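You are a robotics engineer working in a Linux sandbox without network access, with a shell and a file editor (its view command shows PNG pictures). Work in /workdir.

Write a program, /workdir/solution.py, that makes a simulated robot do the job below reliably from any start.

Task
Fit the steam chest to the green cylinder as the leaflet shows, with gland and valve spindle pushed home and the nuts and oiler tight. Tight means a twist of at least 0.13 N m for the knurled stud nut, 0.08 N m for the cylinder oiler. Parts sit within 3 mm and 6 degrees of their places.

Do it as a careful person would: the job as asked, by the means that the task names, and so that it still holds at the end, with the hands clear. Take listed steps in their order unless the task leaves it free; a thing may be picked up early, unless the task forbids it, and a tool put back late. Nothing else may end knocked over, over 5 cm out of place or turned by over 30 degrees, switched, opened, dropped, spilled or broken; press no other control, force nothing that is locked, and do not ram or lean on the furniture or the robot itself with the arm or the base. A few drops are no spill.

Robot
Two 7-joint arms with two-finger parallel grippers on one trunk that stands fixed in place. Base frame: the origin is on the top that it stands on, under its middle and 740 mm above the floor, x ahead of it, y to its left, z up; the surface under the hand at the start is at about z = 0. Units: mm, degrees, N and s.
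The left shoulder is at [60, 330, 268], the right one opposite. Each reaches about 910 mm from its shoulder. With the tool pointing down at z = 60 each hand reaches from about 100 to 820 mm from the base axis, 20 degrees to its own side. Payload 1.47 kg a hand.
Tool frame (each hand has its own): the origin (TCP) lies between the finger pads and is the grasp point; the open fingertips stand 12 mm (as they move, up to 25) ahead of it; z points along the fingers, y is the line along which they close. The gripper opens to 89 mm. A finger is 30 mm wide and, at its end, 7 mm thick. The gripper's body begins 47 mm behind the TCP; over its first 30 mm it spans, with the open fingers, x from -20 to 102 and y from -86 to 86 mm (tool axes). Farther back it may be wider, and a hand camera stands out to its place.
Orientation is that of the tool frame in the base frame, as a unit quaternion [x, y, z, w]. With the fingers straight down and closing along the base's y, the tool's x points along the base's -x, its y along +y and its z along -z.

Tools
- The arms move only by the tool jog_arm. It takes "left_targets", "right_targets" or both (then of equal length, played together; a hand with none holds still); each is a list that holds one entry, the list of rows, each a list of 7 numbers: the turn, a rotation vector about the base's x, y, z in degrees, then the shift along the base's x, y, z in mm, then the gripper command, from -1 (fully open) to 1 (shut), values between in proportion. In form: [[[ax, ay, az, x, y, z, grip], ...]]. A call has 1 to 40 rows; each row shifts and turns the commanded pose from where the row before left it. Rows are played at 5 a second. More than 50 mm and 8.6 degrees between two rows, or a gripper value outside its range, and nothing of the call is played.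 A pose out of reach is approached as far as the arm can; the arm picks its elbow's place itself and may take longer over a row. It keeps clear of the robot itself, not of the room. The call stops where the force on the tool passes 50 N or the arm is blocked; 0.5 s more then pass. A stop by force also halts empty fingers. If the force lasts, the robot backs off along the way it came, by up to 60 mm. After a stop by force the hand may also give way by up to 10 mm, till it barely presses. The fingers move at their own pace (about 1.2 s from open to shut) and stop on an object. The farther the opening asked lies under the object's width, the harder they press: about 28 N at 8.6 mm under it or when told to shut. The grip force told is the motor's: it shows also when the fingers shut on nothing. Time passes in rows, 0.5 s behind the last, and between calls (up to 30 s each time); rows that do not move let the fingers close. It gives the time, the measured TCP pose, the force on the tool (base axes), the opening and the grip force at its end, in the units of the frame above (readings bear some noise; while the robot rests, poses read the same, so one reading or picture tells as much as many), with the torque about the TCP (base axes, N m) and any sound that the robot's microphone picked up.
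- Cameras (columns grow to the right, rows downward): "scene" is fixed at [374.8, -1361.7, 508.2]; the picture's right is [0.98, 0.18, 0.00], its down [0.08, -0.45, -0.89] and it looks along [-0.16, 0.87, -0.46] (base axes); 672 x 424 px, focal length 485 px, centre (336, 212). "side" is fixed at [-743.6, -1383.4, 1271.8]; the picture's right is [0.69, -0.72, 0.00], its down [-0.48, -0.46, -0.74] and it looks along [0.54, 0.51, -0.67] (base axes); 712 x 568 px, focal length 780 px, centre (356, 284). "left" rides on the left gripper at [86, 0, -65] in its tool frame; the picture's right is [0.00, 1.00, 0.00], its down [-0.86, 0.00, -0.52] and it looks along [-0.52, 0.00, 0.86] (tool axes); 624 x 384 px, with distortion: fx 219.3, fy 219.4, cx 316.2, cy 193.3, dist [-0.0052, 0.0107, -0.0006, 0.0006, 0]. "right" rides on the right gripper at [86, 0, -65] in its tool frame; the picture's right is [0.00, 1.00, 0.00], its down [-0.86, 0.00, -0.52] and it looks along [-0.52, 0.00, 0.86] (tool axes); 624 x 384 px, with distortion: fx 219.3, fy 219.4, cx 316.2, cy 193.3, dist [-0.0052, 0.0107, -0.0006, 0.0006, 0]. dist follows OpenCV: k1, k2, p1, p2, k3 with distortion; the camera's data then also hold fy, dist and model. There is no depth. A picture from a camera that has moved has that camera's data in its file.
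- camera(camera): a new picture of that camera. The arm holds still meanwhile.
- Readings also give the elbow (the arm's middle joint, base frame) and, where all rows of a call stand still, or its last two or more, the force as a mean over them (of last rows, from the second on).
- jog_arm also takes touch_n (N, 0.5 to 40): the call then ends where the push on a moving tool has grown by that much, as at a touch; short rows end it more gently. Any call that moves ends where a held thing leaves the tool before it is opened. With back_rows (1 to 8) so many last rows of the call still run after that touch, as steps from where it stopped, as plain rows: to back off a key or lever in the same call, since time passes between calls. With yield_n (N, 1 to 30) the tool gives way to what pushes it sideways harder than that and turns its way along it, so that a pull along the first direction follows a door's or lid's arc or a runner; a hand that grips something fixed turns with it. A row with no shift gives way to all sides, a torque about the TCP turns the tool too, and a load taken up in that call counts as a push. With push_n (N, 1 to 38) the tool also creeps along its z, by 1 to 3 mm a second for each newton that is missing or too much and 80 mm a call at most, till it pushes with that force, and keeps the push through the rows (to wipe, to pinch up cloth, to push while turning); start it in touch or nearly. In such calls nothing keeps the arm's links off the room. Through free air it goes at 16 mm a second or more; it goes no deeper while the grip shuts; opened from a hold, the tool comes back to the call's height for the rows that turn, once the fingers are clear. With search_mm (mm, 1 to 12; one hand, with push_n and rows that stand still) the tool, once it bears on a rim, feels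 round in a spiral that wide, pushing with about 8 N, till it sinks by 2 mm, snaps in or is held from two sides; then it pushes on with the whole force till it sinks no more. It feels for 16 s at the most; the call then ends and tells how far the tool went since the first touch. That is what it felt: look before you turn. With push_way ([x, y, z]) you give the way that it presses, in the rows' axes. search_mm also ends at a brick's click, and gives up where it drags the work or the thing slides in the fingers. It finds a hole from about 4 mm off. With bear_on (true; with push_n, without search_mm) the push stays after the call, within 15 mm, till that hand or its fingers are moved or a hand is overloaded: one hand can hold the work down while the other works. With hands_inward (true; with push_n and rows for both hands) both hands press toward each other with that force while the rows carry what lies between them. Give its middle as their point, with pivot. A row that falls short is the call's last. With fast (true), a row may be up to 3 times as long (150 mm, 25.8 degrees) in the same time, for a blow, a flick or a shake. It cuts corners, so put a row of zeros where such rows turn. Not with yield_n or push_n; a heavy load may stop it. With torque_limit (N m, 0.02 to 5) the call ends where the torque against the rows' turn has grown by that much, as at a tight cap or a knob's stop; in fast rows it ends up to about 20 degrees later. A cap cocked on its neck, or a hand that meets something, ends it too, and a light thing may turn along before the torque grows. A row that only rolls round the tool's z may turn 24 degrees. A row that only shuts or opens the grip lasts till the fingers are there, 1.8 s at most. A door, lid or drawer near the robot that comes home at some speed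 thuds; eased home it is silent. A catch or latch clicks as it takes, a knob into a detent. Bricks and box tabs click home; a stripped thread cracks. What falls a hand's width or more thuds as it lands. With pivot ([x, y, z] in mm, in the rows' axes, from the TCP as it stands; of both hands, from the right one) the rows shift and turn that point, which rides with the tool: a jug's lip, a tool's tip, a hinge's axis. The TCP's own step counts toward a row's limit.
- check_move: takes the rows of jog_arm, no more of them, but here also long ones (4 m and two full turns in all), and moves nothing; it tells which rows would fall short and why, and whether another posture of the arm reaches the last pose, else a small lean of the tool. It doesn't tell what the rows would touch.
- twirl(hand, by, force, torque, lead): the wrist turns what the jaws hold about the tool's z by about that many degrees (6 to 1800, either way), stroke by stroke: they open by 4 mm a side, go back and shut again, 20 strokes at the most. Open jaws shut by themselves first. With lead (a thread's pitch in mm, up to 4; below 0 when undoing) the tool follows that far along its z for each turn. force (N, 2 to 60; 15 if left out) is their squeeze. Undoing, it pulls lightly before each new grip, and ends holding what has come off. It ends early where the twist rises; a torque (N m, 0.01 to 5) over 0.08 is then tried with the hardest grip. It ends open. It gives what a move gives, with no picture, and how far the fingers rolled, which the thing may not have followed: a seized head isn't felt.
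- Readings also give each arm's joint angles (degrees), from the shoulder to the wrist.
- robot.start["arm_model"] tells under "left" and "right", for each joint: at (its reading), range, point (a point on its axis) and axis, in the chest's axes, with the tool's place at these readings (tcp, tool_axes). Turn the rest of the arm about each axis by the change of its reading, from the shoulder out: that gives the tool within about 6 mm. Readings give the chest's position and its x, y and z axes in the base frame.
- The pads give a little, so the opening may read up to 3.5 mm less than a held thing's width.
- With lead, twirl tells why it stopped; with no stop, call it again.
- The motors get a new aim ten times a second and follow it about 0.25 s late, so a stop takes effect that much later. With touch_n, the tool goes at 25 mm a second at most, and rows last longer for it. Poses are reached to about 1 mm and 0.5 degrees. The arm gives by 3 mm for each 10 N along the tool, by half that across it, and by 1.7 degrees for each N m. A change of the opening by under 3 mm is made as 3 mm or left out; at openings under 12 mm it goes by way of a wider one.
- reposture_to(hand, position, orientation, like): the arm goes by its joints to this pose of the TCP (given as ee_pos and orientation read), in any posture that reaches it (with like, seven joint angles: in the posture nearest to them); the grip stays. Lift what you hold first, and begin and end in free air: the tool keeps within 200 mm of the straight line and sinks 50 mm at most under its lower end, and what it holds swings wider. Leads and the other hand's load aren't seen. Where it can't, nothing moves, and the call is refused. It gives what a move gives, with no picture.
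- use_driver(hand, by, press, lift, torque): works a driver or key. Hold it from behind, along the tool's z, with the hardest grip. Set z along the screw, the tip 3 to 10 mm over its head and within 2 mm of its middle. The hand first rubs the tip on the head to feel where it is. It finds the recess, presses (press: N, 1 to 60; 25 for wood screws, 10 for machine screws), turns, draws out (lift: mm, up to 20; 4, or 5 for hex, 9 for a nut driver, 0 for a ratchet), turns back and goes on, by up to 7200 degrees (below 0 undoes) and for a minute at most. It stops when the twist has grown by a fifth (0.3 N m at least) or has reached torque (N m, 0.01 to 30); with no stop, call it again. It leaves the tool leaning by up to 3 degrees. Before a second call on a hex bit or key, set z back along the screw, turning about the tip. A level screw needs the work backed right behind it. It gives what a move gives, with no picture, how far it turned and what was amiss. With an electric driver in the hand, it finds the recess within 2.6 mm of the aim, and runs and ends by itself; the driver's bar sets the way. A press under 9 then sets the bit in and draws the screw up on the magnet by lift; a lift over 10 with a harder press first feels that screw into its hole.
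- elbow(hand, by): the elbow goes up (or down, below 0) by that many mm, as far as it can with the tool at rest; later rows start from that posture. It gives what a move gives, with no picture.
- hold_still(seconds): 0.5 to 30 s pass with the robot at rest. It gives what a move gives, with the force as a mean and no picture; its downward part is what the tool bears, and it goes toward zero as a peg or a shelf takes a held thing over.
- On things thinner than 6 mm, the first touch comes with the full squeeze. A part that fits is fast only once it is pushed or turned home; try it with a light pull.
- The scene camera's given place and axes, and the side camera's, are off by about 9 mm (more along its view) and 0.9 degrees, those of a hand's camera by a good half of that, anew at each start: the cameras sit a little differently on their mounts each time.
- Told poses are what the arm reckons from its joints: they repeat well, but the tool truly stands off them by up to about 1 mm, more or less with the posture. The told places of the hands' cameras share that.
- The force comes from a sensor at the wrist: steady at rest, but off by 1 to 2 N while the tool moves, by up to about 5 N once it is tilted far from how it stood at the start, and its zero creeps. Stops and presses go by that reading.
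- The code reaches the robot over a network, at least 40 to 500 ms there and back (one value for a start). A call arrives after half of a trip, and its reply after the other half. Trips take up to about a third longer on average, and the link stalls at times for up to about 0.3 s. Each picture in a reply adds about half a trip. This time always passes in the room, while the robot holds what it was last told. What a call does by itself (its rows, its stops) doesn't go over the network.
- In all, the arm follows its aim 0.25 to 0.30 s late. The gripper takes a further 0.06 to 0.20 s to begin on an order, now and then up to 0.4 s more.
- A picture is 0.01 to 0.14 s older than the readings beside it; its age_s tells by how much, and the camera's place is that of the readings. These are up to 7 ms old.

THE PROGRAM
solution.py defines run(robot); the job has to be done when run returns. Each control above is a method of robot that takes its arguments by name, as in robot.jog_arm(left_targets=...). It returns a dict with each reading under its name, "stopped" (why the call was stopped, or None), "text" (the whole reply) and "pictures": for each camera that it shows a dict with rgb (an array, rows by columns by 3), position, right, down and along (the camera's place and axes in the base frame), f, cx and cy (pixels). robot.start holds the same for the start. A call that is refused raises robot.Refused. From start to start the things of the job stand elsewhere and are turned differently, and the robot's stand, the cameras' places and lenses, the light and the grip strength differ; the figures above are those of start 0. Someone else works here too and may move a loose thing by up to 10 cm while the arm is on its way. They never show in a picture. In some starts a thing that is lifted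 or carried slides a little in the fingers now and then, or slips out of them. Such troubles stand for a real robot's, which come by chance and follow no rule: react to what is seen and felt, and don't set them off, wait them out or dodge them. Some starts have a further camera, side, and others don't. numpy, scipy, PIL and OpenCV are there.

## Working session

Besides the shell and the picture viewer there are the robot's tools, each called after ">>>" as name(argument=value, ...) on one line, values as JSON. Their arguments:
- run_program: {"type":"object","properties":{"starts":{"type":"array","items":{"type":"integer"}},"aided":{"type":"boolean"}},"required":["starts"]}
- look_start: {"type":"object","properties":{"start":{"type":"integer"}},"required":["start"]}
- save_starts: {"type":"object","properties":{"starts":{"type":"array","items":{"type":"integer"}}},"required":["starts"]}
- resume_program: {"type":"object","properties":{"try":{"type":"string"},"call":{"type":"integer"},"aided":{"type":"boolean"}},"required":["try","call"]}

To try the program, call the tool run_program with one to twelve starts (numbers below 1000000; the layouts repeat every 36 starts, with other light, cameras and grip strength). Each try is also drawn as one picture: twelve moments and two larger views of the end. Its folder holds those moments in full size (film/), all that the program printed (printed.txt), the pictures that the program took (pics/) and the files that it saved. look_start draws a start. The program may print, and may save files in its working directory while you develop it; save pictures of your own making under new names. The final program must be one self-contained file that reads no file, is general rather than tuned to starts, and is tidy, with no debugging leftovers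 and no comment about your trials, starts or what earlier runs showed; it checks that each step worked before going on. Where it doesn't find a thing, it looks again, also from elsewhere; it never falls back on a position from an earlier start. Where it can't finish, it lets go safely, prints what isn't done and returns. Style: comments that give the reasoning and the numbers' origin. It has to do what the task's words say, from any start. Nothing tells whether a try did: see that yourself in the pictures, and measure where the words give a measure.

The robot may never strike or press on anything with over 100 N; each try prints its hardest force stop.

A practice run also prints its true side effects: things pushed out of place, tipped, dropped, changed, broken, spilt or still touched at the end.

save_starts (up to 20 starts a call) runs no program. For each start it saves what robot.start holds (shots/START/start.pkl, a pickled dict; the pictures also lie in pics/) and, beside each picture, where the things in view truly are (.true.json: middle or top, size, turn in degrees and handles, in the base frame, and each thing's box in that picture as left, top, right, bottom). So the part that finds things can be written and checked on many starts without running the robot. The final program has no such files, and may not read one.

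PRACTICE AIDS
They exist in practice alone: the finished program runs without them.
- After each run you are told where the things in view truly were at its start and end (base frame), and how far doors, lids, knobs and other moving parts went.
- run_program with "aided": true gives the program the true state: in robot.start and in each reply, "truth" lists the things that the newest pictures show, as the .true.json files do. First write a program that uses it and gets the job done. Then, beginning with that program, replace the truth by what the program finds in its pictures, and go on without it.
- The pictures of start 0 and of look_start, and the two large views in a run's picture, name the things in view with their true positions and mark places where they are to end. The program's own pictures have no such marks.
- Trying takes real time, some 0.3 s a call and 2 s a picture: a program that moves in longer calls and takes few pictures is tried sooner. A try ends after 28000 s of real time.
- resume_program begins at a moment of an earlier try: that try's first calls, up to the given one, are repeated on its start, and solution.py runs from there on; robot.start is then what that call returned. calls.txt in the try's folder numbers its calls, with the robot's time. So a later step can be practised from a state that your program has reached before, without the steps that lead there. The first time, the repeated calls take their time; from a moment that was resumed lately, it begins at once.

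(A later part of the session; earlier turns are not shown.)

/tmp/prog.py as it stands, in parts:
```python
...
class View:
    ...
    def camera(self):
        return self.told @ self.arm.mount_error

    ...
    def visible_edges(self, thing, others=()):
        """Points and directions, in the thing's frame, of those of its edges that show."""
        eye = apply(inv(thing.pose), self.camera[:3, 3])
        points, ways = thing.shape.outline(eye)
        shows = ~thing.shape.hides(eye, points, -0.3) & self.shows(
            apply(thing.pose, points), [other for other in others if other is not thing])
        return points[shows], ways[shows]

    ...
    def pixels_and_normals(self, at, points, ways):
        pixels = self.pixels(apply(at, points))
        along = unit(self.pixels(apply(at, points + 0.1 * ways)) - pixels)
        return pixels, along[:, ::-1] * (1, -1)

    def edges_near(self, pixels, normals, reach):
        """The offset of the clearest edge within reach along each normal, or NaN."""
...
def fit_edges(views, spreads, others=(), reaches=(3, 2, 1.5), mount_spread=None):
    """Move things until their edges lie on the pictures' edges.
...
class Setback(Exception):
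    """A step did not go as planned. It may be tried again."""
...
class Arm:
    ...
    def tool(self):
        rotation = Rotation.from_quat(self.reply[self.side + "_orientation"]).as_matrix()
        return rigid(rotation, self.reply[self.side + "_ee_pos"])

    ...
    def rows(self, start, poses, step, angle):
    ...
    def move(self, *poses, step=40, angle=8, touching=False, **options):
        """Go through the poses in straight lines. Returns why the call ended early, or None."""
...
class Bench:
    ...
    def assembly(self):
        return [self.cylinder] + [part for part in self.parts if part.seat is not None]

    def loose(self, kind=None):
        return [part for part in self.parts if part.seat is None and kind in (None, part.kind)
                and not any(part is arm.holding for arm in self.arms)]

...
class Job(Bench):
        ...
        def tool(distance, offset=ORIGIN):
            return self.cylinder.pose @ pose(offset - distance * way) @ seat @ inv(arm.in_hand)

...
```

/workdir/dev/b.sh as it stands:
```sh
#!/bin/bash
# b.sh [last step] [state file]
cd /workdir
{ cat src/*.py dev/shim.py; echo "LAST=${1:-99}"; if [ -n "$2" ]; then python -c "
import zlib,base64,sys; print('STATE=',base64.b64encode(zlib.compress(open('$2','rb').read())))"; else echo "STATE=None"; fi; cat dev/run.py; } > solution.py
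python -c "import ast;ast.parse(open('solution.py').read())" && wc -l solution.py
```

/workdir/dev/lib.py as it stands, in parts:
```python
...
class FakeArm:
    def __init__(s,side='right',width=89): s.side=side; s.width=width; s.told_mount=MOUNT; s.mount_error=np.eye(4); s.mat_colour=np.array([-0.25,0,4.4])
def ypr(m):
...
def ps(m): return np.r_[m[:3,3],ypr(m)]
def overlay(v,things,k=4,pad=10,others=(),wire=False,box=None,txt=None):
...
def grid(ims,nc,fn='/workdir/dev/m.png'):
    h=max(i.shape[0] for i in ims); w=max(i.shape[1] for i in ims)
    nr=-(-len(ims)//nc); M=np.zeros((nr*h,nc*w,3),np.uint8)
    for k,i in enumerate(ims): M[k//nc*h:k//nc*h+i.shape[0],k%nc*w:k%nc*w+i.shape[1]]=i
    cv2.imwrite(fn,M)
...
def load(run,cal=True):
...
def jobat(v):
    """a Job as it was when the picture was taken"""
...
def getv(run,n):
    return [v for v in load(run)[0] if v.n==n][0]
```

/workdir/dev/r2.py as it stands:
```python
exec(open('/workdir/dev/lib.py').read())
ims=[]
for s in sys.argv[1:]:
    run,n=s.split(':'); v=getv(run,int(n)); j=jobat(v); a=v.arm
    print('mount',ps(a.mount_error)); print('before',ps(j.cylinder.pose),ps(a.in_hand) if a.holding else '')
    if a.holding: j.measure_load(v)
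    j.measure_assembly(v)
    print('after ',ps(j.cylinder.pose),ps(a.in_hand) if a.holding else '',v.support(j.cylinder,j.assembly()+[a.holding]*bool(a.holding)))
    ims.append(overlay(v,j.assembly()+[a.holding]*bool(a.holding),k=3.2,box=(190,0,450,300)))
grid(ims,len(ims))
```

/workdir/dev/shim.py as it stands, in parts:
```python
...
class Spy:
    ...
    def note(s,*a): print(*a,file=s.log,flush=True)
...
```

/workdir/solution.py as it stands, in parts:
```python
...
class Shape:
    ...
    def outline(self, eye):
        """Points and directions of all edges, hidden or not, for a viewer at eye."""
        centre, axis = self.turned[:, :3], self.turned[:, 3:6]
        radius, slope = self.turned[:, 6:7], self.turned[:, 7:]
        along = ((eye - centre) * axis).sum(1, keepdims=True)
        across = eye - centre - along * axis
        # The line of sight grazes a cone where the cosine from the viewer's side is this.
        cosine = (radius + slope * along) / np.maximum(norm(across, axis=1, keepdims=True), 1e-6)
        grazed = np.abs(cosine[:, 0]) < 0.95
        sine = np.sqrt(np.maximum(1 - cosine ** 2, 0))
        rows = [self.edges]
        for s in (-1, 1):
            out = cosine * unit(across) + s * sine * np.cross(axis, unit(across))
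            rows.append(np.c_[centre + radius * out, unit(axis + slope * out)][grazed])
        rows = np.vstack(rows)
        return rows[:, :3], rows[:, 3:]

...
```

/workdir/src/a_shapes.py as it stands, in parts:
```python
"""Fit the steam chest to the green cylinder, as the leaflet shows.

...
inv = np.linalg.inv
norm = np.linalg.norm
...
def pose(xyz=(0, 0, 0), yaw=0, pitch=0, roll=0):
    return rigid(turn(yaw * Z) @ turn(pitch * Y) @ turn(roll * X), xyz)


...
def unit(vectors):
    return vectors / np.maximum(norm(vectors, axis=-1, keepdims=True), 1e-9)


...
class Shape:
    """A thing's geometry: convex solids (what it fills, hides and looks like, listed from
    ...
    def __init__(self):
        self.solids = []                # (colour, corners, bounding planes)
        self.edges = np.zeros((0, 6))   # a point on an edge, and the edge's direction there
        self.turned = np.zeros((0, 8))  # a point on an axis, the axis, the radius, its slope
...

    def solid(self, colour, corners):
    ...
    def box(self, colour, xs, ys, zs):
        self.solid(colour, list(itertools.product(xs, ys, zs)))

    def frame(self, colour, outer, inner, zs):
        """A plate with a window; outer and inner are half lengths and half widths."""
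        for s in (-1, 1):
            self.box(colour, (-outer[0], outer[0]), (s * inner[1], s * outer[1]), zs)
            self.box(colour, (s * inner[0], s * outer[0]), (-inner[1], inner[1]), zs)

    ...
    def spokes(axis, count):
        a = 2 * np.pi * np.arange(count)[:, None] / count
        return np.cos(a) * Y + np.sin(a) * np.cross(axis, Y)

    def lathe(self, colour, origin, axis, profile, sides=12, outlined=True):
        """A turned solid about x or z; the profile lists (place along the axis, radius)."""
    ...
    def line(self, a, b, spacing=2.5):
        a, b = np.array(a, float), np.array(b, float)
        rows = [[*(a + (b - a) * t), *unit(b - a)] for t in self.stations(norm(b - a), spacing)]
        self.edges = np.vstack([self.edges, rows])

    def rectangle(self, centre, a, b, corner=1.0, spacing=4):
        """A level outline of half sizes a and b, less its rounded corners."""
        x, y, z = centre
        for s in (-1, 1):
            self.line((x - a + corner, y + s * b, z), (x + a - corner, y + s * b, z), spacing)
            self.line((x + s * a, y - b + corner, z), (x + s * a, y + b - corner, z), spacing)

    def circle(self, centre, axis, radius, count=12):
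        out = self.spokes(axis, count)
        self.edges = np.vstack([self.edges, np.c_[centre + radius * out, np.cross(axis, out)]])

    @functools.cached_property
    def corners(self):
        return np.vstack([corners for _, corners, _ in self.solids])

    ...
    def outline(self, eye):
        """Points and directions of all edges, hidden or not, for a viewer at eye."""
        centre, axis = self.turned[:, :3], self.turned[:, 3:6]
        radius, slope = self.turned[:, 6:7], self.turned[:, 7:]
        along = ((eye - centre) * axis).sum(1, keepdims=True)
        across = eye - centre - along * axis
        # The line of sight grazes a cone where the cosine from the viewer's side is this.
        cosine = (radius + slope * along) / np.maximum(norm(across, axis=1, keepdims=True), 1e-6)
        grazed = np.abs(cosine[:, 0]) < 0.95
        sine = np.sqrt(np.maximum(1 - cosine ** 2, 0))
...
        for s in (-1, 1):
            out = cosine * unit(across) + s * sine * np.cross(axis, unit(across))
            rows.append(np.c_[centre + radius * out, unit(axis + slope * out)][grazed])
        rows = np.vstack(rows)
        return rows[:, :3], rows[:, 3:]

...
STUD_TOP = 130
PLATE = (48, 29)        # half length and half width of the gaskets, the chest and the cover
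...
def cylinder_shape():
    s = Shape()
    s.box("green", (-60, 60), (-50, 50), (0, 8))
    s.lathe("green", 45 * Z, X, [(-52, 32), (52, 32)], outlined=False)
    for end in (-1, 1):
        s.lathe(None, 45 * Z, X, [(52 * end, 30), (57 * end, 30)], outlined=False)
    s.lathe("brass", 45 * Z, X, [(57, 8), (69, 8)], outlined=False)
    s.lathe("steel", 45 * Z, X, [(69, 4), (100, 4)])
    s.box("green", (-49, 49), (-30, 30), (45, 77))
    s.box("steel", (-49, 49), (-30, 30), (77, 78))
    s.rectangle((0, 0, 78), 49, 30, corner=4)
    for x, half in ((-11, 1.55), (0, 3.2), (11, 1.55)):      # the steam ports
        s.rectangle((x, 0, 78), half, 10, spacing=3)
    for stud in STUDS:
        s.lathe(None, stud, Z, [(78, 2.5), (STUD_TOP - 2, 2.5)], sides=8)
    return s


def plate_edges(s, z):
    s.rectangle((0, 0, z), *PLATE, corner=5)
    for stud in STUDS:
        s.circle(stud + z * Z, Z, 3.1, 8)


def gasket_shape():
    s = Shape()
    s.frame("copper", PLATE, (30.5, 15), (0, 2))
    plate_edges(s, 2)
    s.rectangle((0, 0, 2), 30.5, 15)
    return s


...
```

View /workdir/dev/m.png

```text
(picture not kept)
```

```bash
cd /workdir && python - <<'E'
import re
s=open('src/a_shapes.py').read()
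s=s.replace('''        self.turned = np.zeros((0, 8))  # a point on an axis, the axis, the radius, its slope
''','''        self.turned = np.zeros((0, 8))  # a point on an axis, the axis, the radius, its slope
        self.walls = np.zeros((0, 3))   # of a thin plate: each edge's outward normal
        self.thickness = 0
''')
s=s.replace('''        rows = [self.edges]
        for s in (-1, 1):
            out = cosine''','''        rows = [self.edges.copy()]
        if self.thickness:
            # Where a thin wall faces the viewer, the plate ends at its lower edge.
            facing = ((eye - self.edges[:, :3]) * self.walls).sum(1) > 0
            rows[0][facing, 2] -= self.thickness
        for s in (-1, 1):
            out = cosine''')
open('src/a_shapes.py','w').write(s)
E
cat > dev/r3.py <<'E'
exec(open('/workdir/dev/lib.py').read())
def gasket(p):
    s=Shape(); s.frame("copper", PLATE, (p['wx'], p['wy']), (0, 2))
    s.rectangle((0,0,2),48,29,corner=5); n0=len(s.edges)
    W=[np.cross(s.edges[:,3:],Z)]; W[0]*=np.sign((W[0]*s.edges[:,:3]).sum(1))[:,None]
    s.rectangle((0,0,2),p['wx'],p['wy']); w=np.cross(s.edges[n0:,3:],Z); W.append(-w*np.sign((w*s.edges[n0:,:3]).sum(1))[:,None])
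    for a in (-1,1):
        for b in (-1,1):
            c=np.array([a*p['hx'],b*p['hy'],2]); s.circle(c,Z,p['r'],16); W.append(unit(c-s.edges[-16:,:3]))
    s.walls=np.vstack(W); s.thickness=2; s.solids=[]; s.frame("copper", PLATE, (p['wx'], p['wy']), (0, 0.01))
    return s
def cyl(p):
    s=Shape(); s.box("green", (-p['fx'],p['fx']), (-p['fy'],p['fy']), (45, 78))
    s.rectangle((0,0,78),p['fx'],p['fy'],corner=4)
    for x,h in ((-p['px'],p['h1']),(0,p['h0']),(p['px'],p['h1'])): s.rectangle((x,0,78),h,p['py'],spacing=3)
    for a in (-1,1):
        for b in (-1,1):
            c=np.array([a*p['sx'],b*p['sy'],0]); s.lathe(None,c,Z,[(78,p['r0']),(113,p['r0'])],sides=8); s.lathe(None,c,Z,[(113,p['r1']),(128,p['r1'])],sides=8)
            s.circle(c+130*Z,Z,p['rt'],12)
    return s
P={'gasket':dict(wx=30.5,wy=15,hx=40,hy=21.5,r=3.1),'cylinder':dict(fx=49,fy=30,px=11,h1=1.55,h0=3.2,py=10,sx=40,sy=21.5,r0=2.5,r1=2.5,rt=1.6)}
kind=sys.argv[1]; p=P[kind]; f={'gasket':gasket,'cylinder':cyl}[kind]; C=[]
for run in ('036_start5','036_start1','036_start8','036_start13'):
    for v in load(run)[0]:
        if 'things' not in v.d: continue
        j=jobat(v); h=v.arm.holding; v.arm=type(v.arm)(); v.arm.mount_error=v.d['mount_error']
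        if h: h.pose=v.tool@v.d['in_hand']
        if kind=='gasket':
            for t in j.parts:
                if t.kind=='gasket' and t.seat is None and norm(t.centre-v.camera[:3,3])<175 and (t is h or norm((t.centre-v.tool[:3,3])[:2])<20): C.append((v,t,[]))
        elif norm(j.cylinder.pose[:3,3]+78*Z-v.camera[:3,3])<200 and not any(t.seat is not None for t in j.parts) and (h or v.n>22): C.append((v,j.cylinder,[h] if h else []))
print(len(C))
for v,t,o in C: t.shape=f(p); fit_edges([v],{t:[2,2,2,1,1,1]},o,reaches=(4,3,2,1.5))
def score(sh):
    out=[]
    for v,t,o in C:
        t.shape=sh; fit_edges([v],{t:[1,1,1,.3,.3,.5]},o,reaches=(1.5,)); pt,w=v.visible_edges(t,o); px,n=v.pixels_and_normals(t.pose,pt,w); e=v.edges_near(px,n,2); out.append(np.nan_to_num(np.exp(-(e/.5)**2)).mean())
    return np.mean(out)
best=score(f(p)); print(best)
for st in (.25,.12,.06):
    for k in p:
        for sg in (-1,1):
            while True:
                q=dict(p); q[k]=round(q[k]+sg*st,2); s=score(f(q))
                if s>best+3e-4: best=s; p=q
                else: break
    print(round(best,3),p)
score(f(p)); print([ps(t.pose).round(2) for v,t,o in C[:8]])
E
python dev/r3.py gasket & python dev/r3.py cylinder > /tmp/c.txt; wait; cat /tmp/c.txt
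```

```text
7
0.690401063697167
0.736 {'wx': 30.75, 'wy': 15.25, 'hx': 40.25, 'hy': 21.5, 'r': 3.1}
0.755 {'wx': 30.87, 'wy': 15.25, 'hx': 40.13, 'hy': 21.5, 'r': 3.22}
0.762 {'wx': 30.93, 'wy': 15.25, 'hx': 40.13, 'hy': 21.62, 'r': 3.22}
[array([303.41, 318.38,  19.51,  96.13,  -0.33,   0.27]), array([297.67,  63.14, 141.59, -90.29,  -0.08,   0.3 ]), array([338.35, 426.48,  19.8 ,  91.02,  -0.4 ,   0.34]), array([297.78,  72.12, 141.65,  89.9 ,  -0.39,   0.3 ]), array([275.57, 238.68,  19.73, 100.6 ,  -0.14,   0.47]), array([410.41, 216.05,  19.75,  60.68,   0.03,   0.16]), array([295.01, -42.07, 142.66, -89.87,   0.23,  -0.05])]
33
0.35949924228207847
0.369 {'fx': 49, 'fy': 30.0, 'px': 11, 'h1': 1.55, 'h0': 3.2, 'py': 10.0, 'sx': 40, 'sy': 21.5, 'r0': 2.5, 'r1': 2.5, 'rt': 1.6}
0.379 {'fx': 49, 'fy': 29.88, 'px': 11, 'h1': 1.67, 'h0': 3.2, 'py': 10.12, 'sx': 40, 'sy': 21.5, 'r0': 2.38, 'r1': 2.5, 'rt': 1.48}
0.392 {'fx': 48.88, 'fy': 29.94, 'px': 11, 'h1': 1.61, 'h0': 3.26, 'py': 10.06, 'sx': 40.12, 'sy': 21.5, 'r0': 2.38, 'r1': 2.5, 'rt': 1.48}
[array([296.85,  15.  ,  -3.55, -91.09,  -0.29,   0.14]), array([295.9 ,  17.55,  -4.86, -90.84,   0.27,   0.34]), array([292.49,  10.58, -10.42, -90.61,  -0.44,   0.68]), array([295.33,  16.83,   5.8 , -90.43,   0.2 ,   0.16]), array([298.55,  17.75,  -0.86, -90.1 ,  -0.21,  -0.51]), array([296.31,  14.5 ,   3.44, -87.75,   0.11,   0.05]), array([294.55,  17.57,  -0.92, -90.9 ,   1.1 ,  -0.25]), array([294.4 ,  15.1 ,  -0.81, -90.43,   0.57,   0.62])]
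```

```bash
cd /workdir && python - <<'E'
s=open('src/a_shapes.py').read()
s=s.replace('''        self.walls = np.zeros((0, 3))   # of a thin plate: each edge's outward normal
        self.thickness = 0
''','''        self.thickness = 0              # of a thin plate, whose edges have it on their left
''')
s=s.replace('''            facing = ((eye - self.edges[:, :3]) * self.walls).sum(1) > 0
''','''            facing = ((eye - self.edges[:, :3]) * np.cross(self.edges[:, 3:], Z)).sum(1) > 0
''')
s=s.replace('''    def rectangle(self, centre, a, b, corner=1.0, spacing=4):
        """A level outline of half sizes a and b, less its rounded corners."""
        x, y, z = centre
        for s in (-1, 1):
            self.line((x - a + corner, y + s * b, z), (x + a - corner, y + s * b, z), spacing)
            self.line((x + s * a, y - b + corner, z), (x + s * a, y + b - corner, z), spacing)

    def circle(self, centre, axis, radius, count=12):
        out = self.spokes(axis, count)
        self.edges = np.vstack([self.edges, np.c_[centre + radius * out, np.cross(axis, out)]])
''','''    def rectangle(self, centre, a, b, corner=1.0, spacing=4, sense=1):
        """A level outline of half sizes a and b, less its rounded corners. A hole's outline
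        runs the other way round."""
        for out, way, length in ((a * X, Y, b), (b * Y, -X, a), (-a * X, -Y, b), (-b * Y, X, a)):
            half = sense * (length - corner) * way
            self.line(centre + out - half, centre + out + half, spacing)

    def circle(self, centre, axis, radius, count=12):
        out = self.spokes(axis, count)
        self.edges = np.vstack([self.edges, np.c_[centre + radius * out, np.cross(axis, out)]])
''')
s=s.replace('''        s.circle(stud + z * Z, Z, 3.1, 8)
''','''        s.circle(stud + z * Z, -Z, 3.2, 12)
''')
s=s.replace('''    s.frame("copper", PLATE, (30.5, 15), (0, 2))
    plate_edges(s, 2)
    s.rectangle((0, 0, 2), 30.5, 15)
''','''    s.frame("copper", PLATE, (30.9, 15.2), (0, 2))
    plate_edges(s, 2)
    s.rectangle((0, 0, 2), 30.9, 15.2, sense=-1)
    s.thickness = 2
''')
s=s.replace('''        s.lathe(None, stud, Z, [(78, 2.5), (STUD_TOP - 2, 2.5)], sides=8)
''','''        s.lathe(None, stud, Z, [(78, 2.45), (STUD_TOP - 2, 2.5)], sides=8)
        s.circle(stud + STUD_TOP * Z, Z, 1.5)
''')
open('src/a_shapes.py','w').write(s)
s=open('dev/b.sh').read()
s=s.replace('cat src/*.py dev/shim.py;','cat src/*.py dev/shim.py $X;')
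open('dev/b.sh','w').write(s)
E
python dev/r2.py 036_start5:59 036_start1:56 036_start13:56; ls runs/036_start{5,1,13}/s0*; cat > dev/x1.py <<'E'
def slide_in(self, arm, tool, start, end, near, offsets):
    for attempt in range(4):
        arm.move(tool(end), step=1.2, touch_n=3, touching=True)
        left = norm(tool(-10)[:3, 3] - arm.tool[:3, 3]) - 10
        note("slide", arm.holding.kind, round(left, 1), (arm.tool-tool(left))[:3,3], arm.force)
        if left<near: return left
        arm.move(arm.aim, arm.aim, push_n=4, search_mm=2.5, touching=True); arm.aim=arm.tool
        left = norm(tool(-10)[:3, 3] - arm.tool[:3, 3]) - 10
        d=(arm.tool-tool(left))[:3,3]
        note("search", arm.holding.kind, round(left, 1), d, arm.force)
        if left<near: return left
    raise Setback('x')
Job.slide_in=slide_in
E
X=dev/x1.py dev/b.sh 2
```

```text
mount [ 0.89 -3.74 -2.49 -0.05 -0.19 -0.44]
before [296.43  16.16   0.   -90.16   0.     0.  ] [  0.     0.    18.23   0.     0.   180.  ]
after  [296.25  16.27  -0.26 -90.12   0.01   0.07] [ -0.62   0.77  18.49  -0.    -0.39 179.97] 0.8137254901960784
mount [-2.    0.8   6.82 -0.17 -0.22 -0.03]
before [296.28 116.55   0.   -89.89   0.     0.  ] [ -0.     0.    18.23   0.     0.   180.  ]
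after  [296.39 116.35   0.13 -90.29   0.05  -0.06] [  -0.33    1.23   18.39   -0.05   -0.32 -179.96] 0.8433179723502304
mount [  4.13   3.1  -12.72  -0.23  -0.19  -0.08]
before [295.4  -84.43   0.   -90.11   0.     0.  ] [  2.     0.    18.23   0.     0.   180.  ]
after  [295.79 -84.36  -0.11 -90.02   0.03  -0.01] [  2.58   0.25  18.6    0.06  -0.04 180.  ] 0.7761904761904762
runs/036_start1/s01_45.pkl
runs/036_start1/s02_84.pkl
runs/036_start1/s03_105.pkl
runs/036_start13/s01_45.pkl
runs/036_start13/s02_93.pkl
runs/036_start5/s01_48.pkl
1891 solution.py
```

>>> run_program(starts=[5,1,13,20], aided=true)

```text
start 5: the program ran to its end; ended at 148 s after 72 calls; force stops 0; side effects: none; picture: runs/037_start5/film.png
truly, at the start (base frame, mm): copper gasket middle [208.0, 308.0, 21.0], turned -84.0 degrees; steam chest middle [375.0, 160.0, 13.0], turned -134.0 degrees; slide valve middle [186.0, 191.0, 11.0], turned 128.0 degrees; brass gland middle [337.0, -248.0, 10.0], turned 81.0 degrees; valve spindle middle [280.0, -324.0, 25.0], turned -91.0 degrees; copper gasket middle [303.0, 318.0, 21.0], turned -84.0 degrees; chest cover middle [332.0, -135.0, 13.0], turned -175.0 degrees; cylinder oiler middle [440.0, -246.0, 12.0], turned 30.0 degrees; knurled stud nut middle [471.0, -3.0, 6.0], turned 140.0 degrees; knurled stud nut middle [140.0, 20.0, 6.0], turned 61.0 degrees; knurled stud nut middle [409.0, 60.0, 6.0], turned -169.0 degrees; knurled stud nut middle [244.0, -230.0, 6.0], turned -122.0 degrees; green cylinder middle [296.0, -4.0, 65.0], turned -90.0 degrees; leaflet middle [610.0, 1.0, 133.0], turned -90.0 degrees; spindle rest middle [280.0, -327.0, 14.0], turned -91.0 degrees; gasket rack middle [255.0, 313.0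, 10.0], turned -84.0 degrees
truly, at the end (base frame, mm): copper gasket middle [208.0, 308.0, 21.0], turned -84.0 degrees; steam chest middle [375.0, 160.0, 13.0], turned -134.0 degrees; slide valve middle [186.0, 191.0, 11.0], turned 128.0 degrees; brass gland middle [337.0, -248.0, 10.0], turned 81.0 degrees; valve spindle middle [280.0, -324.0, 25.0], turned -91.0 degrees; copper gasket middle [296.0, 15.0, 79.0], turned 90.0 degrees; chest cover middle [332.0, -135.0, 13.0], turned -175.0 degrees; cylinder oiler middle [440.0, -246.0, 12.0], turned 30.0 degrees; knurled stud nut middle [471.0, -3.0, 6.0], turned 140.0 degrees; knurled stud nut middle [140.0, 20.0, 6.0], turned 61.0 degrees; knurled stud nut middle [409.0, 60.0, 6.0], turned -169.0 degrees; knurled stud nut middle [244.0, -230.0, 6.0], turned -122.0 degrees; idler gear middle [131.0, -640.0, 19.0], turned -73.0 degrees; steel spoke middle [256.0, 603.0, 22.0], turned -1.0 degrees; spoke rack middle [256.0, 603.0, 10.0], turned -90.0 degrees; steel spoke middle [256.0, 564.0, 22.0], turned 0.0 degrees
done 148 s; real 127 cpu 18

start 1: the program ran to its end; ended at 134 s after 70 calls; force stops 0; side effects: none; picture: runs/037_start1/film.png
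truly, at the start (base frame, mm): copper gasket middle [338.0, 426.0, 21.0], turned -89.0 degrees; steam chest middle [162.0, 66.0, 13.0], turned 41.0 degrees; slide valve middle [220.0, 320.0, 11.0], turned -33.0 degrees; brass gland middle [458.0, -149.0, 10.0], turned 120.0 degrees; valve spindle middle [98.0, -102.0, 25.0], turned -102.0 degrees; copper gasket middle [434.0, 427.0, 21.0], turned -89.0 degrees; chest cover middle [367.0, 289.0, 13.0], turned -88.0 degrees; cylinder oiler middle [342.0, -30.0, 12.0], turned -76.0 degrees; knurled stud nut middle [398.0, -52.0, 6.0], turned -10.0 degrees; knurled stud nut middle [168.0, -207.0, 6.0], turned 66.0 degrees; knurled stud nut middle [186.0, -156.0, 6.0], turned -127.0 degrees; knurled stud nut middle [184.0, -17.0, 6.0], turned 116.0 degrees; green cylinder middle [296.0, 96.0, 65.0], turned -90.0 degrees; gasket rack middle [386.0, 427.0, 10.0], turned -89.0 degrees; leaflet middle [596.0, 157.0, 133.0], turned -91.0 degrees; domed hub cap middle [381.0, 605.0, 12.0], turned -90.0 degrees
truly, at the end (base frame, mm): copper gasket middle [297.0, 115.0, 79.0], turned 90.0 degrees; steam chest middle [162.0, 66.0, 13.0], turned 41.0 degrees; slide valve middle [220.0, 320.0, 11.0], turned -33.0 degrees; brass gland middle [458.0, -149.0, 10.0], turned 120.0 degrees; valve spindle middle [98.0, -102.0, 25.0], turned -102.0 degrees; copper gasket middle [434.0, 427.0, 21.0], turned -89.0 degrees; chest cover middle [367.0, 289.0, 13.0], turned -88.0 degrees; cylinder oiler middle [342.0, -30.0, 12.0], turned -76.0 degrees; knurled stud nut middle [398.0, -52.0, 6.0], turned -10.0 degrees; knurled stud nut middle [168.0, -207.0, 6.0], turned 66.0 degrees; knurled stud nut middle [186.0, -156.0, 6.0],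 turned -127.0 degrees; knurled stud nut middle [184.0, -17.0, 6.0], turned 116.0 degrees; steel spoke middle [256.0, 703.0, 22.0], turned -1.0 degrees; steel spoke middle [256.0, 664.0, 22.0], turned 0.0 degrees; steel spoke middle [256.0, 625.0, 22.0], turned 1.0 degrees; spoke rack middle [256.0, 703.0, 10.0], turned -90.0 degrees
done 134 s; real 120 cpu 17

start 13: the program ran to its end; ended at 129 s after 68 calls; force stops 0; side effects: none; picture: runs/037_start13/film.png
truly, at the start (base frame, mm): copper gasket middle [328.0, 263.0, 21.0], turned -119.0 degrees; steam chest middle [236.0, 51.0, 13.0], turned 16.0 degrees; slide valve middle [146.0, -32.0, 11.0], turned 61.0 degrees; brass gland middle [197.0, -180.0, 10.0], turned 177.0 degrees; valve spindle middle [201.0, -365.0, 25.0], turned -118.0 degrees; copper gasket middle [411.0, 215.0, 21.0], turned -119.0 degrees; chest cover middle [386.0, 75.0, 13.0], turned 97.0 degrees; cylinder oiler middle [353.0, -352.0, 12.0], turned 4.0 degrees; knurled stud nut middle [404.0, -109.0, 6.0], turned -80.0 degrees; knurled stud nut middle [520.0, -329.0, 6.0], turned 49.0 degrees; knurled stud nut middle [194.0, -81.0, 6.0], turned 43.0 degrees; knurled stud nut middle [180.0, -277.0, 6.0], turned -164.0 degrees; leaflet middle [597.0, -5.0, 133.0], turned -92.0 degrees; gasket rack middle [370.0, 239.0, 10.0], turned -119.0 degrees; green cylinder middle [296.0, -104.0, 65.0], turned -90.0 degrees; spindle rest middle [199.0, -367.0, 14.0], turned -118.0 degrees
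truly, at the end (base frame, mm): copper gasket middle [328.0, 263.0, 21.0], turned -119.0 degrees; steam chest middle [236.0, 51.0, 13.0], turned 16.0 degrees; slide valve middle [146.0, -32.0, 11.0], turned 61.0 degrees; brass gland middle [197.0, -180.0, 10.0], turned 177.0 degrees; valve spindle middle [201.0, -365.0, 25.0], turned -118.0 degrees; copper gasket middle [296.0, -85.0, 79.0], turned 90.0 degrees; chest cover middle [386.0, 75.0, 13.0], turned 97.0 degrees; cylinder oiler middle [353.0, -352.0, 12.0], turned 4.0 degrees; knurled stud nut middle [404.0, -109.0, 6.0], turned -80.0 degrees; knurled stud nut middle [520.0, -329.0, 6.0], turned 49.0 degrees; knurled stud nut middle [194.0, -81.0, 6.0], turned 43.0 degrees; knurled stud nut middle [180.0, -277.0, 6.0], turned -164.0 degrees; idler gear middle [131.0, -740.0, 19.0], turned -73.0 degrees; steel spoke middle [256.0, 581.0, 22.0], turned 1.0 degrees; steel spoke middle [256.0, 542.0, 22.0], turned 0.0 degrees; double gear middle [6.0, -735.0, 19.0], turned -56.0 degrees
done 129 s; real 110 cpu 21

start 20: the program ran to its end; ended at 162 s after 71 calls; force stops 0; side effects: none; picture: runs/037_start20/film.png
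truly, at the start (base frame, mm): copper gasket middle [363.0, 335.0, 21.0], turned -99.0 degrees; steam chest middle [155.0, 133.0, 13.0], turned -66.0 degrees; slide valve middle [98.0, 30.0, 11.0], turned -113.0 degrees; brass gland middle [333.0, -365.0, 10.0], turned -154.0 degrees; valve spindle middle [290.0, -261.0, 25.0], turned -123.0 degrees; copper gasket middle [458.0, 320.0, 21.0], turned -99.0 degrees; chest cover middle [404.0, 176.0, 13.0], turned -51.0 degrees; cylinder oiler middle [384.0, -57.0, 12.0], turned 120.0 degrees; knurled stud nut middle [364.0, -142.0, 6.0], turned 172.0 degrees; knurled stud nut middle [184.0, -27.0, 6.0], turned 40.0 degrees; knurled stud nut middle [438.0, -174.0, 6.0], turned 119.0 degrees; knurled stud nut middle [119.0, -108.0, 6.0], turned 49.0 degrees; green cylinder middle [296.0, -4.0, 65.0], turned -90.0 degrees; leaflet middle [598.0, 20.0, 133.0], turned -88.0 degrees; spindle rest middle [288.0, -264.0, 14.0], turned -123.0 degrees; gasket rack middle [410.0, 328.0, 10.0], turned -99.0 degrees
truly, at the end (base frame, mm): copper gasket middle [296.0, 18.0, 79.0], turned 91.0 degrees; steam chest middle [155.0, 133.0, 13.0], turned -66.0 degrees; slide valve middle [98.0, 30.0, 11.0], turned -113.0 degrees; brass gland middle [333.0, -365.0, 10.0], turned -154.0 degrees; valve spindle middle [290.0, -261.0, 25.0], turned -123.0 degrees; copper gasket middle [458.0, 320.0, 21.0], turned -99.0 degrees; chest cover middle [404.0, 176.0, 13.0], turned -51.0 degrees; cylinder oiler middle [384.0, -57.0, 12.0], turned 120.0 degrees; knurled stud nut middle [364.0, -142.0, 6.0], turned 172.0 degrees; knurled stud nut middle [184.0, -27.0, 6.0], turned 40.0 degrees; knurled stud nut middle [438.0, -174.0, 6.0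], turned 119.0 degrees; knurled stud nut middle [119.0, -108.0, 6.0], turned 49.0 degrees; steel spoke middle [256.0, 681.0, 22.0], turned 1.0 degrees; idler gear middle [131.0, -640.0, 19.0], turned -73.0 degrees; steel spoke middle [256.0, 642.0, 22.0], turned 0.0 degrees; steel spoke middle [256.0, 603.0, 22.0], turned -1.0 degrees
done 162 s; real 147 cpu 21
```

```bash
cd /workdir && cat > dev/L <<'E'
#!/bin/bash
# L run from-pattern [width] : log from a step on, without checks
awk -v p="===== $2 " 'index($0,p)==1{f=1} f' /workdir/runs/$1/log.txt | grep -v "every row is in reach" | sed 's/the force on the tool changed by as much as was asked.*/TOUCH/; s/ (\(left\|right\) hand)//; s/jog_a //; s/, /,/g; s/  */ /g' | cut -c1-${3:-200}
E
chmod +x dev/L; for s in 5 1 13 20; do dev/L 037_start$s 1 420 | tail -n +8 | head -14 | grep -v "camera"; echo; done
```

```text
56 112s l 3 [302.9 318.3 68. -83.5 0.2 0.1] e [-0.4 -0.4 -0.2] F [0.0,-0.2,-0.6] T [0.01,0.0,-0.01] w 58.0 J7 95.2 
58 119s l 27 [296.5 60.7 160.7 89.8 0. 0. ] e [-0. -0.3 -0.2] F [0.0,-0.2,-0.2] T [0.04,0.0,-0.01] w 58.0 J7 -40.7 
60 121s l 3 [297.1 15.1 161.3 89.8 0. 0. ] e [-0.1 -0.1 0.4] F [0.1,-0.2,-0.4] T [0.01,0.01,-0.01] w 58.0 J7 -37.1 
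61 123s l 2 {'touch_n': 5} [296.9 14.8 152.2 89.8 0. 0. ] e [-0.3 -0.4 0.2] F [-0.1,-0.1,-0.3] T [0.01,-0.02,-0.01] w 58.0 J7 -37.1 
62 125s l 40 {'touch_n': 3} [296.7 14.6 148. 89.8 0. 0. ] e [-0.6 -0.6 43.9] F [0.0,-0.1,-0.6] T [0.01,0.0,-0.01] w 58.0 J7 -37.1 stopped in row 7: TOUCH
 # slide gasket 52.0 [-0.54 -0.63 -0.01] [ 0. -0.1 -0.6]
63 129s l 2 {'push_n': 4,'search_mm': 2.5} [296.1 14.8 130.2 90.3 -0.9 0.4] e [ -0.6 0.2 -17.8] F [0.0,0.1,-0.4] T [-0.02,0.03,-0.02] w 58.0 J7 -37.8 stopped in row 2: it sank and bears again,or is held from two sides; the commanded pose ['the left tool went since the first touch: [-0.5,0.3,-17.5]']
 # search gasket 34.2 [-1.15 -0.44 -0.02] [ 0. 0.1 -0.4]
64 135s l 25 {'touch_n': 3} [296.1 14.5 100.2 90.3 -0. -0.2] e [-1.2 -0.7 -0.3] F [0.1,-0.1,0.0] T [0.02,0.02,0.0] w 58.0 J7 -36.3 
 # slide gasket 4.2 [-1.17 -0.75 -0.07] [ 0.1 -0.1 0. ]
65 137s l 1 [296.1 14.5 100.2 90.3 -0. -0.2] e [-1.2 -0.7 -0.3] F [0.1,-0.1,0.4] T [0.01,0.0,0.0] w 70.0 J7 -36.3 
66 138s l 3 [296. 14.8 110.4 90.3 -0. -0.2] e [-1.3 -0.4 -0.1] F [0.1,-0.2,0.3] T [0.02,0.01,-0.01] w 70.0 J7 -36.3 
67 140s l 3 [296.3 15. 145.8 90.3 -0. -0.2] e [0.3 0.2 0.4] F [0.1,0.1,0.3] T [-0.01,0.01,-0.01] w 70.0 J7 -36.5 

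53 99s l 3 [338.3 426.6 68.2 -89. -0.2 0. ] e [-0.4 -0.1 -0. ] F [0.2,0.1,-0.7] T [-0.01,0.04,-0.02] w 58.0 J7 75.6 
55 105s l 25 [295.7 162.3 161.5 90. -0.4 0.2] e [-0.6 0.8 0.6] F [-0.2,-0.2,-0.3] T [0.03,-0.02,-0.02] w 58.0 J7 -47.3 
57 107s l 3 [296.2 116.7 161.4 90. -0.4 0.1] e [-1. 0.3 0.4] F [0.2,0.0,-0.5] T [0.0,0.03,-0.02] w 58.0 J7 -43.5 
58 108s l 2 {'touch_n': 5} [296.3 116.5 151.6 90.1 -0.4 0.1] e [-0.9 0.1 -0.3] F [0.1,-0.1,-0.4] T [0.01,0.03,-0.02] w 58.0 J7 -43.5 
59 110s l 40 {'touch_n': 3} [296.4 116.3 148.7 90. -0.4 0.1] e [-0.8 -0.2 44.7] F [0.1,-0.6,0.2] T [0.03,-0.02,-0.04] w 58.0 J7 -43.6 stopped in row 6: TOUCH
 # slide gasket 52.8 [-0.83 -0.14 -0.01] [ 0.1 -0.6 0.2]
60 115s l 2 {'push_n': 4,'search_mm': 2.5} [296.5 114.8 131.4 90.5 -0.1 0.6] e [ 0.1 -1.5 -17.3] F [-0.9,-0.1,-0.6] T [0.05,0.01,-0.05] w 58.0 J7 -43.5 stopped in row 2: it sank and bears again,or is held from two sides; the commanded pose ['the left tool went since the first touch: [-0.1,-1.5,-17.4]']
 # search gasket 35.6 [-0.74 -1.65 -0.04] [-0.9 -0.1 -0.6]
61 116s l 26 {'touch_n': 3} [296.6 114.8 131.8 90.5 -0.2 0.5] e [-0.7 -1.7 31.4] F [-0.1,0.5,0.6] T [-0.04,0.01,-0.02] w 58.0 J7 -43.5 stopped in row 2: TOUCH
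 # slide gasket 36.0 [-0.64 -1.65 -0.04] [-0.1 0.5 0.6]
62 123s l 2 {'push_n': 4,'search_mm': 2.5} [296.7 114.8 99.1 90.2 0.6 0.5] e [ 0.1 0. -32.7] F [0.4,-0.1,0.7] T [0.02,0.01,-0.02] w 58.0 J7 -43.7 stopped in row 2: it sank and bears again,or is held from two sides; the commanded pose ['the left tool went since the first touch: [0.0,0.0,-32.4]']
 # search gasket 3.3 [-0.57 -1.68 -0.12] [ 0.4 -0.1 0.7]
63 124s l 1 [296.7 114.8 99.1 90.2 0.8 0.5] e [0. 0. 0.] F [-0.1,-0.2,0.1] T [0.02,0.0,-0.02] w 69.9 J7 -43.7 

53 100s l 3 [ 411.6 218.1 68.1 -119.3 0.2 0. ] e [-0.1 0.5 -0.1] F [0.2,0.0,-1.0] T [-0.01,0.02,0.0] w 58.0 J7 78.9 
55 105s l 21 [295.7 -40.3 161.3 90.5 0.2 -0. ] e [ 0.2 -0.8 0.4] F [-0.2,-0.3,-0.4] T [0.03,-0.04,0.0] w 58.0 J7 -31.9 
57 107s l 3 [296.3 -87.2 161.4 90.5 0.2 -0. ] e [ 0.1 -0.9 0.4] F [0.0,0.2,-0.8] T [-0.06,-0.01,0.0] w 58.0 J7 -29.3 
58 108s l 2 {'touch_n': 5} [296. -86.1 152.9 90. 0.1 0.1] e [-0.2 0.2 -0.1] F [0.1,0.0,-0.8] T [-0.01,0.01,0.01] w 58.0 J7 -29.8 
59 117s l 40 {'touch_n': 3} [296.1 -86.9 104.7 90. 0.2 0. ] e [-0.1 -0.6 -0.4] F [0.1,0.1,-0.9] T [-0.02,0.02,0.0] w 58.0 J7 -29.9 
60 118s l 3 {'touch_n': 3} [296.3 -86.9 101.5 90. 0.2 0. ] e [ 0.1 -0.6 0. ] F [0.0,-0.1,-0.8] T [-0.01,-0.01,0.01] w 58.0 J7 -29.9 
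 # slide gasket 4.5 [ 0.14 -0.58 -0.01] [ 0. -0.1 -0.8]
61 119s l 1 [296.3 -86.9 101.6 90. 0.2 0. ] e [ 0.1 -0.6 0.1] F [0.1,-0.1,-0.2] T [-0.01,0.01,0.01] w 70.0 J7 -29.9 
62 121s l 3 [295.8 -86.6 111.2 90. 0.2 0. ] e [-0.4 -0.3 -0.3] F [0.1,0.4,-0.3] T [-0.06,0.0,-0.01] w 70.0 J7 -29.9 
63 122s l 3 [295.7 -86. 146.3 90. 0.2 0. ] e [-0.4 0.4 -0.1] F [0.0,0.0,-0.3] T [0.0,0.0,0.0] w 70.0 J7 -29.7 
65 123s l 2 [295.7 -39.8 157.4 90. -0.2 0. ] e [-0.1 -0.3 -0.6] F [0.1,-0.1,0.1] T [0.01,0.01,0.0] w 88.8 J7 -32.5 
 # seated gasket [0.92 0.02 0.58] [-0.43 1.03 0.01] 0.9

56 114s l 3 [362.9 335.4 68.6 -99. -0.2 -0. ] e [ 0.2 -0.6 0.4] F [0.1,0.1,-1.3] T [-0.02,0.04,-0.01] w 58.1 J7 78.3 ['head pan,tilt: [1.6,64.2]']
58 120s l 24 [296.3 59.9 160.7 90. 0.2 0. ] e [ 0.5 -0.9 -0.2] F [0.0,0.0,-1.4] T [-0.02,0.02,0.0] w 58.1 J7 -43.1 ['head pan,tilt: [1.6,64.2]']
60 122s l 3 [296.9 16. 160.8 90.2 -0.3 0.2] e [ 0.4 -0.8 -0.1] F [0.0,0.4,-1.5] T [-0.06,0.01,0.0] w 58.1 J7 -38.8 ['head pan,tilt: [1.6,64.2]']
61 123s l 2 {'touch_n': 5} [297. 16. 152.2 90.2 -0.3 0.2] e [ 0.5 -0.8 -0.4] F [0.1,0.3,-1.2] T [-0.05,0.04,0.0] w 58.1 J7 -38.8 ['head pan,tilt: [1.6,64.2]']
62 128s l 40 {'touch_n': 3} [296.8 15.9 131.5 90.2 -0.3 0.2] e [ 0.2 -0.9 26.8] F [0.0,-0.3,-1.4] T [-0.04,0.04,-0.02] w 58.1 J7 -38.4 stopped in row 20: TOUCH
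 # slide gasket 34.9 [ 0.26 -0.9 -0.01] [ 0. -0.3 -1.4]
63 149s l 2 {'push_n': 4,'search_mm': 2.5} [296.3 17.9 100. 90.9 0.7 0.2] e [ -0.5 2. -31.5] F [-3.0,7.6,5.7] T [-0.03,0.25,-0.19] w 58.1 J7 -36.4 ['the left tool went since the first touch: [-0.4,2.1,0.1]','head pan,tilt: [1.6,64.2]']
 # search gasket 3.4 [-0.26 1.09 -0.05] [-3. 7.6 5.7]
64 151s l 1 [296.3 18.1 100. 90.9 0.7 0.2] e [0. 0.2 0. ] F [0.0,0.2,-1.0] T [-0.04,0.03,0.0] w 69.9 J7 -36.4 ['head pan,tilt: [1.6,64.2]']
65 152s l 3 [297.1 15. 109.2 91. 0.2 -0.2] e [ 0.8 -2.9 -0.8] F [0.1,0.4,-1.0] T [-0.07,0.04,-0.01] w 69.9 J7 -36.4 ['head pan,tilt: [1.6,64.2]']
66 154s l 3 [296.3 15.5 144.4 91. 0.2 -0.2] e [-0.8 0.5 0.2] F [0.0,0.2,-1.0] T [-0.04,0.02,0.0] w 69.9 J7 -37.2 ['head pan,tilt: [1.6,64.2]']
68 156s l 2 [294.5 60.2 158.1 90.8 0.6 0.2] e [-1.1 0.3 -0.1] F [0.3,0.0,-0.7] T [-0.01,0.06,0.0] w 88.8 J7 -42.3 ['head pan,tilt: [1.6,64.2]']
```

```bash
cd /workdir && grep -h seated runs/037*/log.txt; ls runs/037_start{5,1,13}/v00[67]*; cat > dev/r4.py <<'E'
exec(open('/workdir/dev/lib.py').read())
ims=[]
for s in sys.argv[1:]:
    run,n=s.split(':'); v=getv(run,int(n)); j=jobat(v); a=v.arm
    part=j.assembly()[-1]
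    part.pose=j.cylinder.pose@part.seat
    spreads = {other: [0.3, 0.3, 0.1, 0.1, 0.1, 0.3] for other in j.assembly()}
    spreads[j.cylinder] = [1, 1, 0.7, 0.1, 0.1, 0.5]
    spreads[part] = [2, 2, 1, 2, 2, 2]
    fit_edges([v], spreads, j.loose())
    print(ps(j.cylinder.pose),ps(inv(j.cylinder.pose)@part.pose))
    ims.append(overlay(v,j.assembly(),k=4.5,box=(235,25,400,215)))
grid(ims,len(ims))
E
python dev/r4.py 037_start13:66 037_start5:69
```

```text
   # seated gasket [-0.13  0.57 -0.26] [-0.08 -0.06  0.04] 0.92
   # seated gasket [0.92 0.02 0.58] [-0.43  1.03  0.01] 0.9
   # seated gasket [-0.58 -0.1   1.4 ] [-0.25  2.97  0.4 ] 0.83
   # seated gasket [0.83 0.37 0.06] [ 0.01  0.44 -0.05] 0.85
runs/037_start1/v0068.pkl
runs/037_start13/v0066.pkl
runs/037_start5/v0070.pkl
[295.49 -84.07  -0.24 -89.89   0.04  -0.01] [ 0.92  0.02 78.58  0.01  1.03 -0.43]Traceback (most recent call last):
  File "/workdir/dev/r4.py", line 4, in <module>
    run,n=s.split(':'); v=getv(run,int(n)); j=jobat(v); a=v.arm
                          ~~~~^^^^^^^^^^^^
  File "<string>", line 69, in getv
IndexError: list index out of range
```

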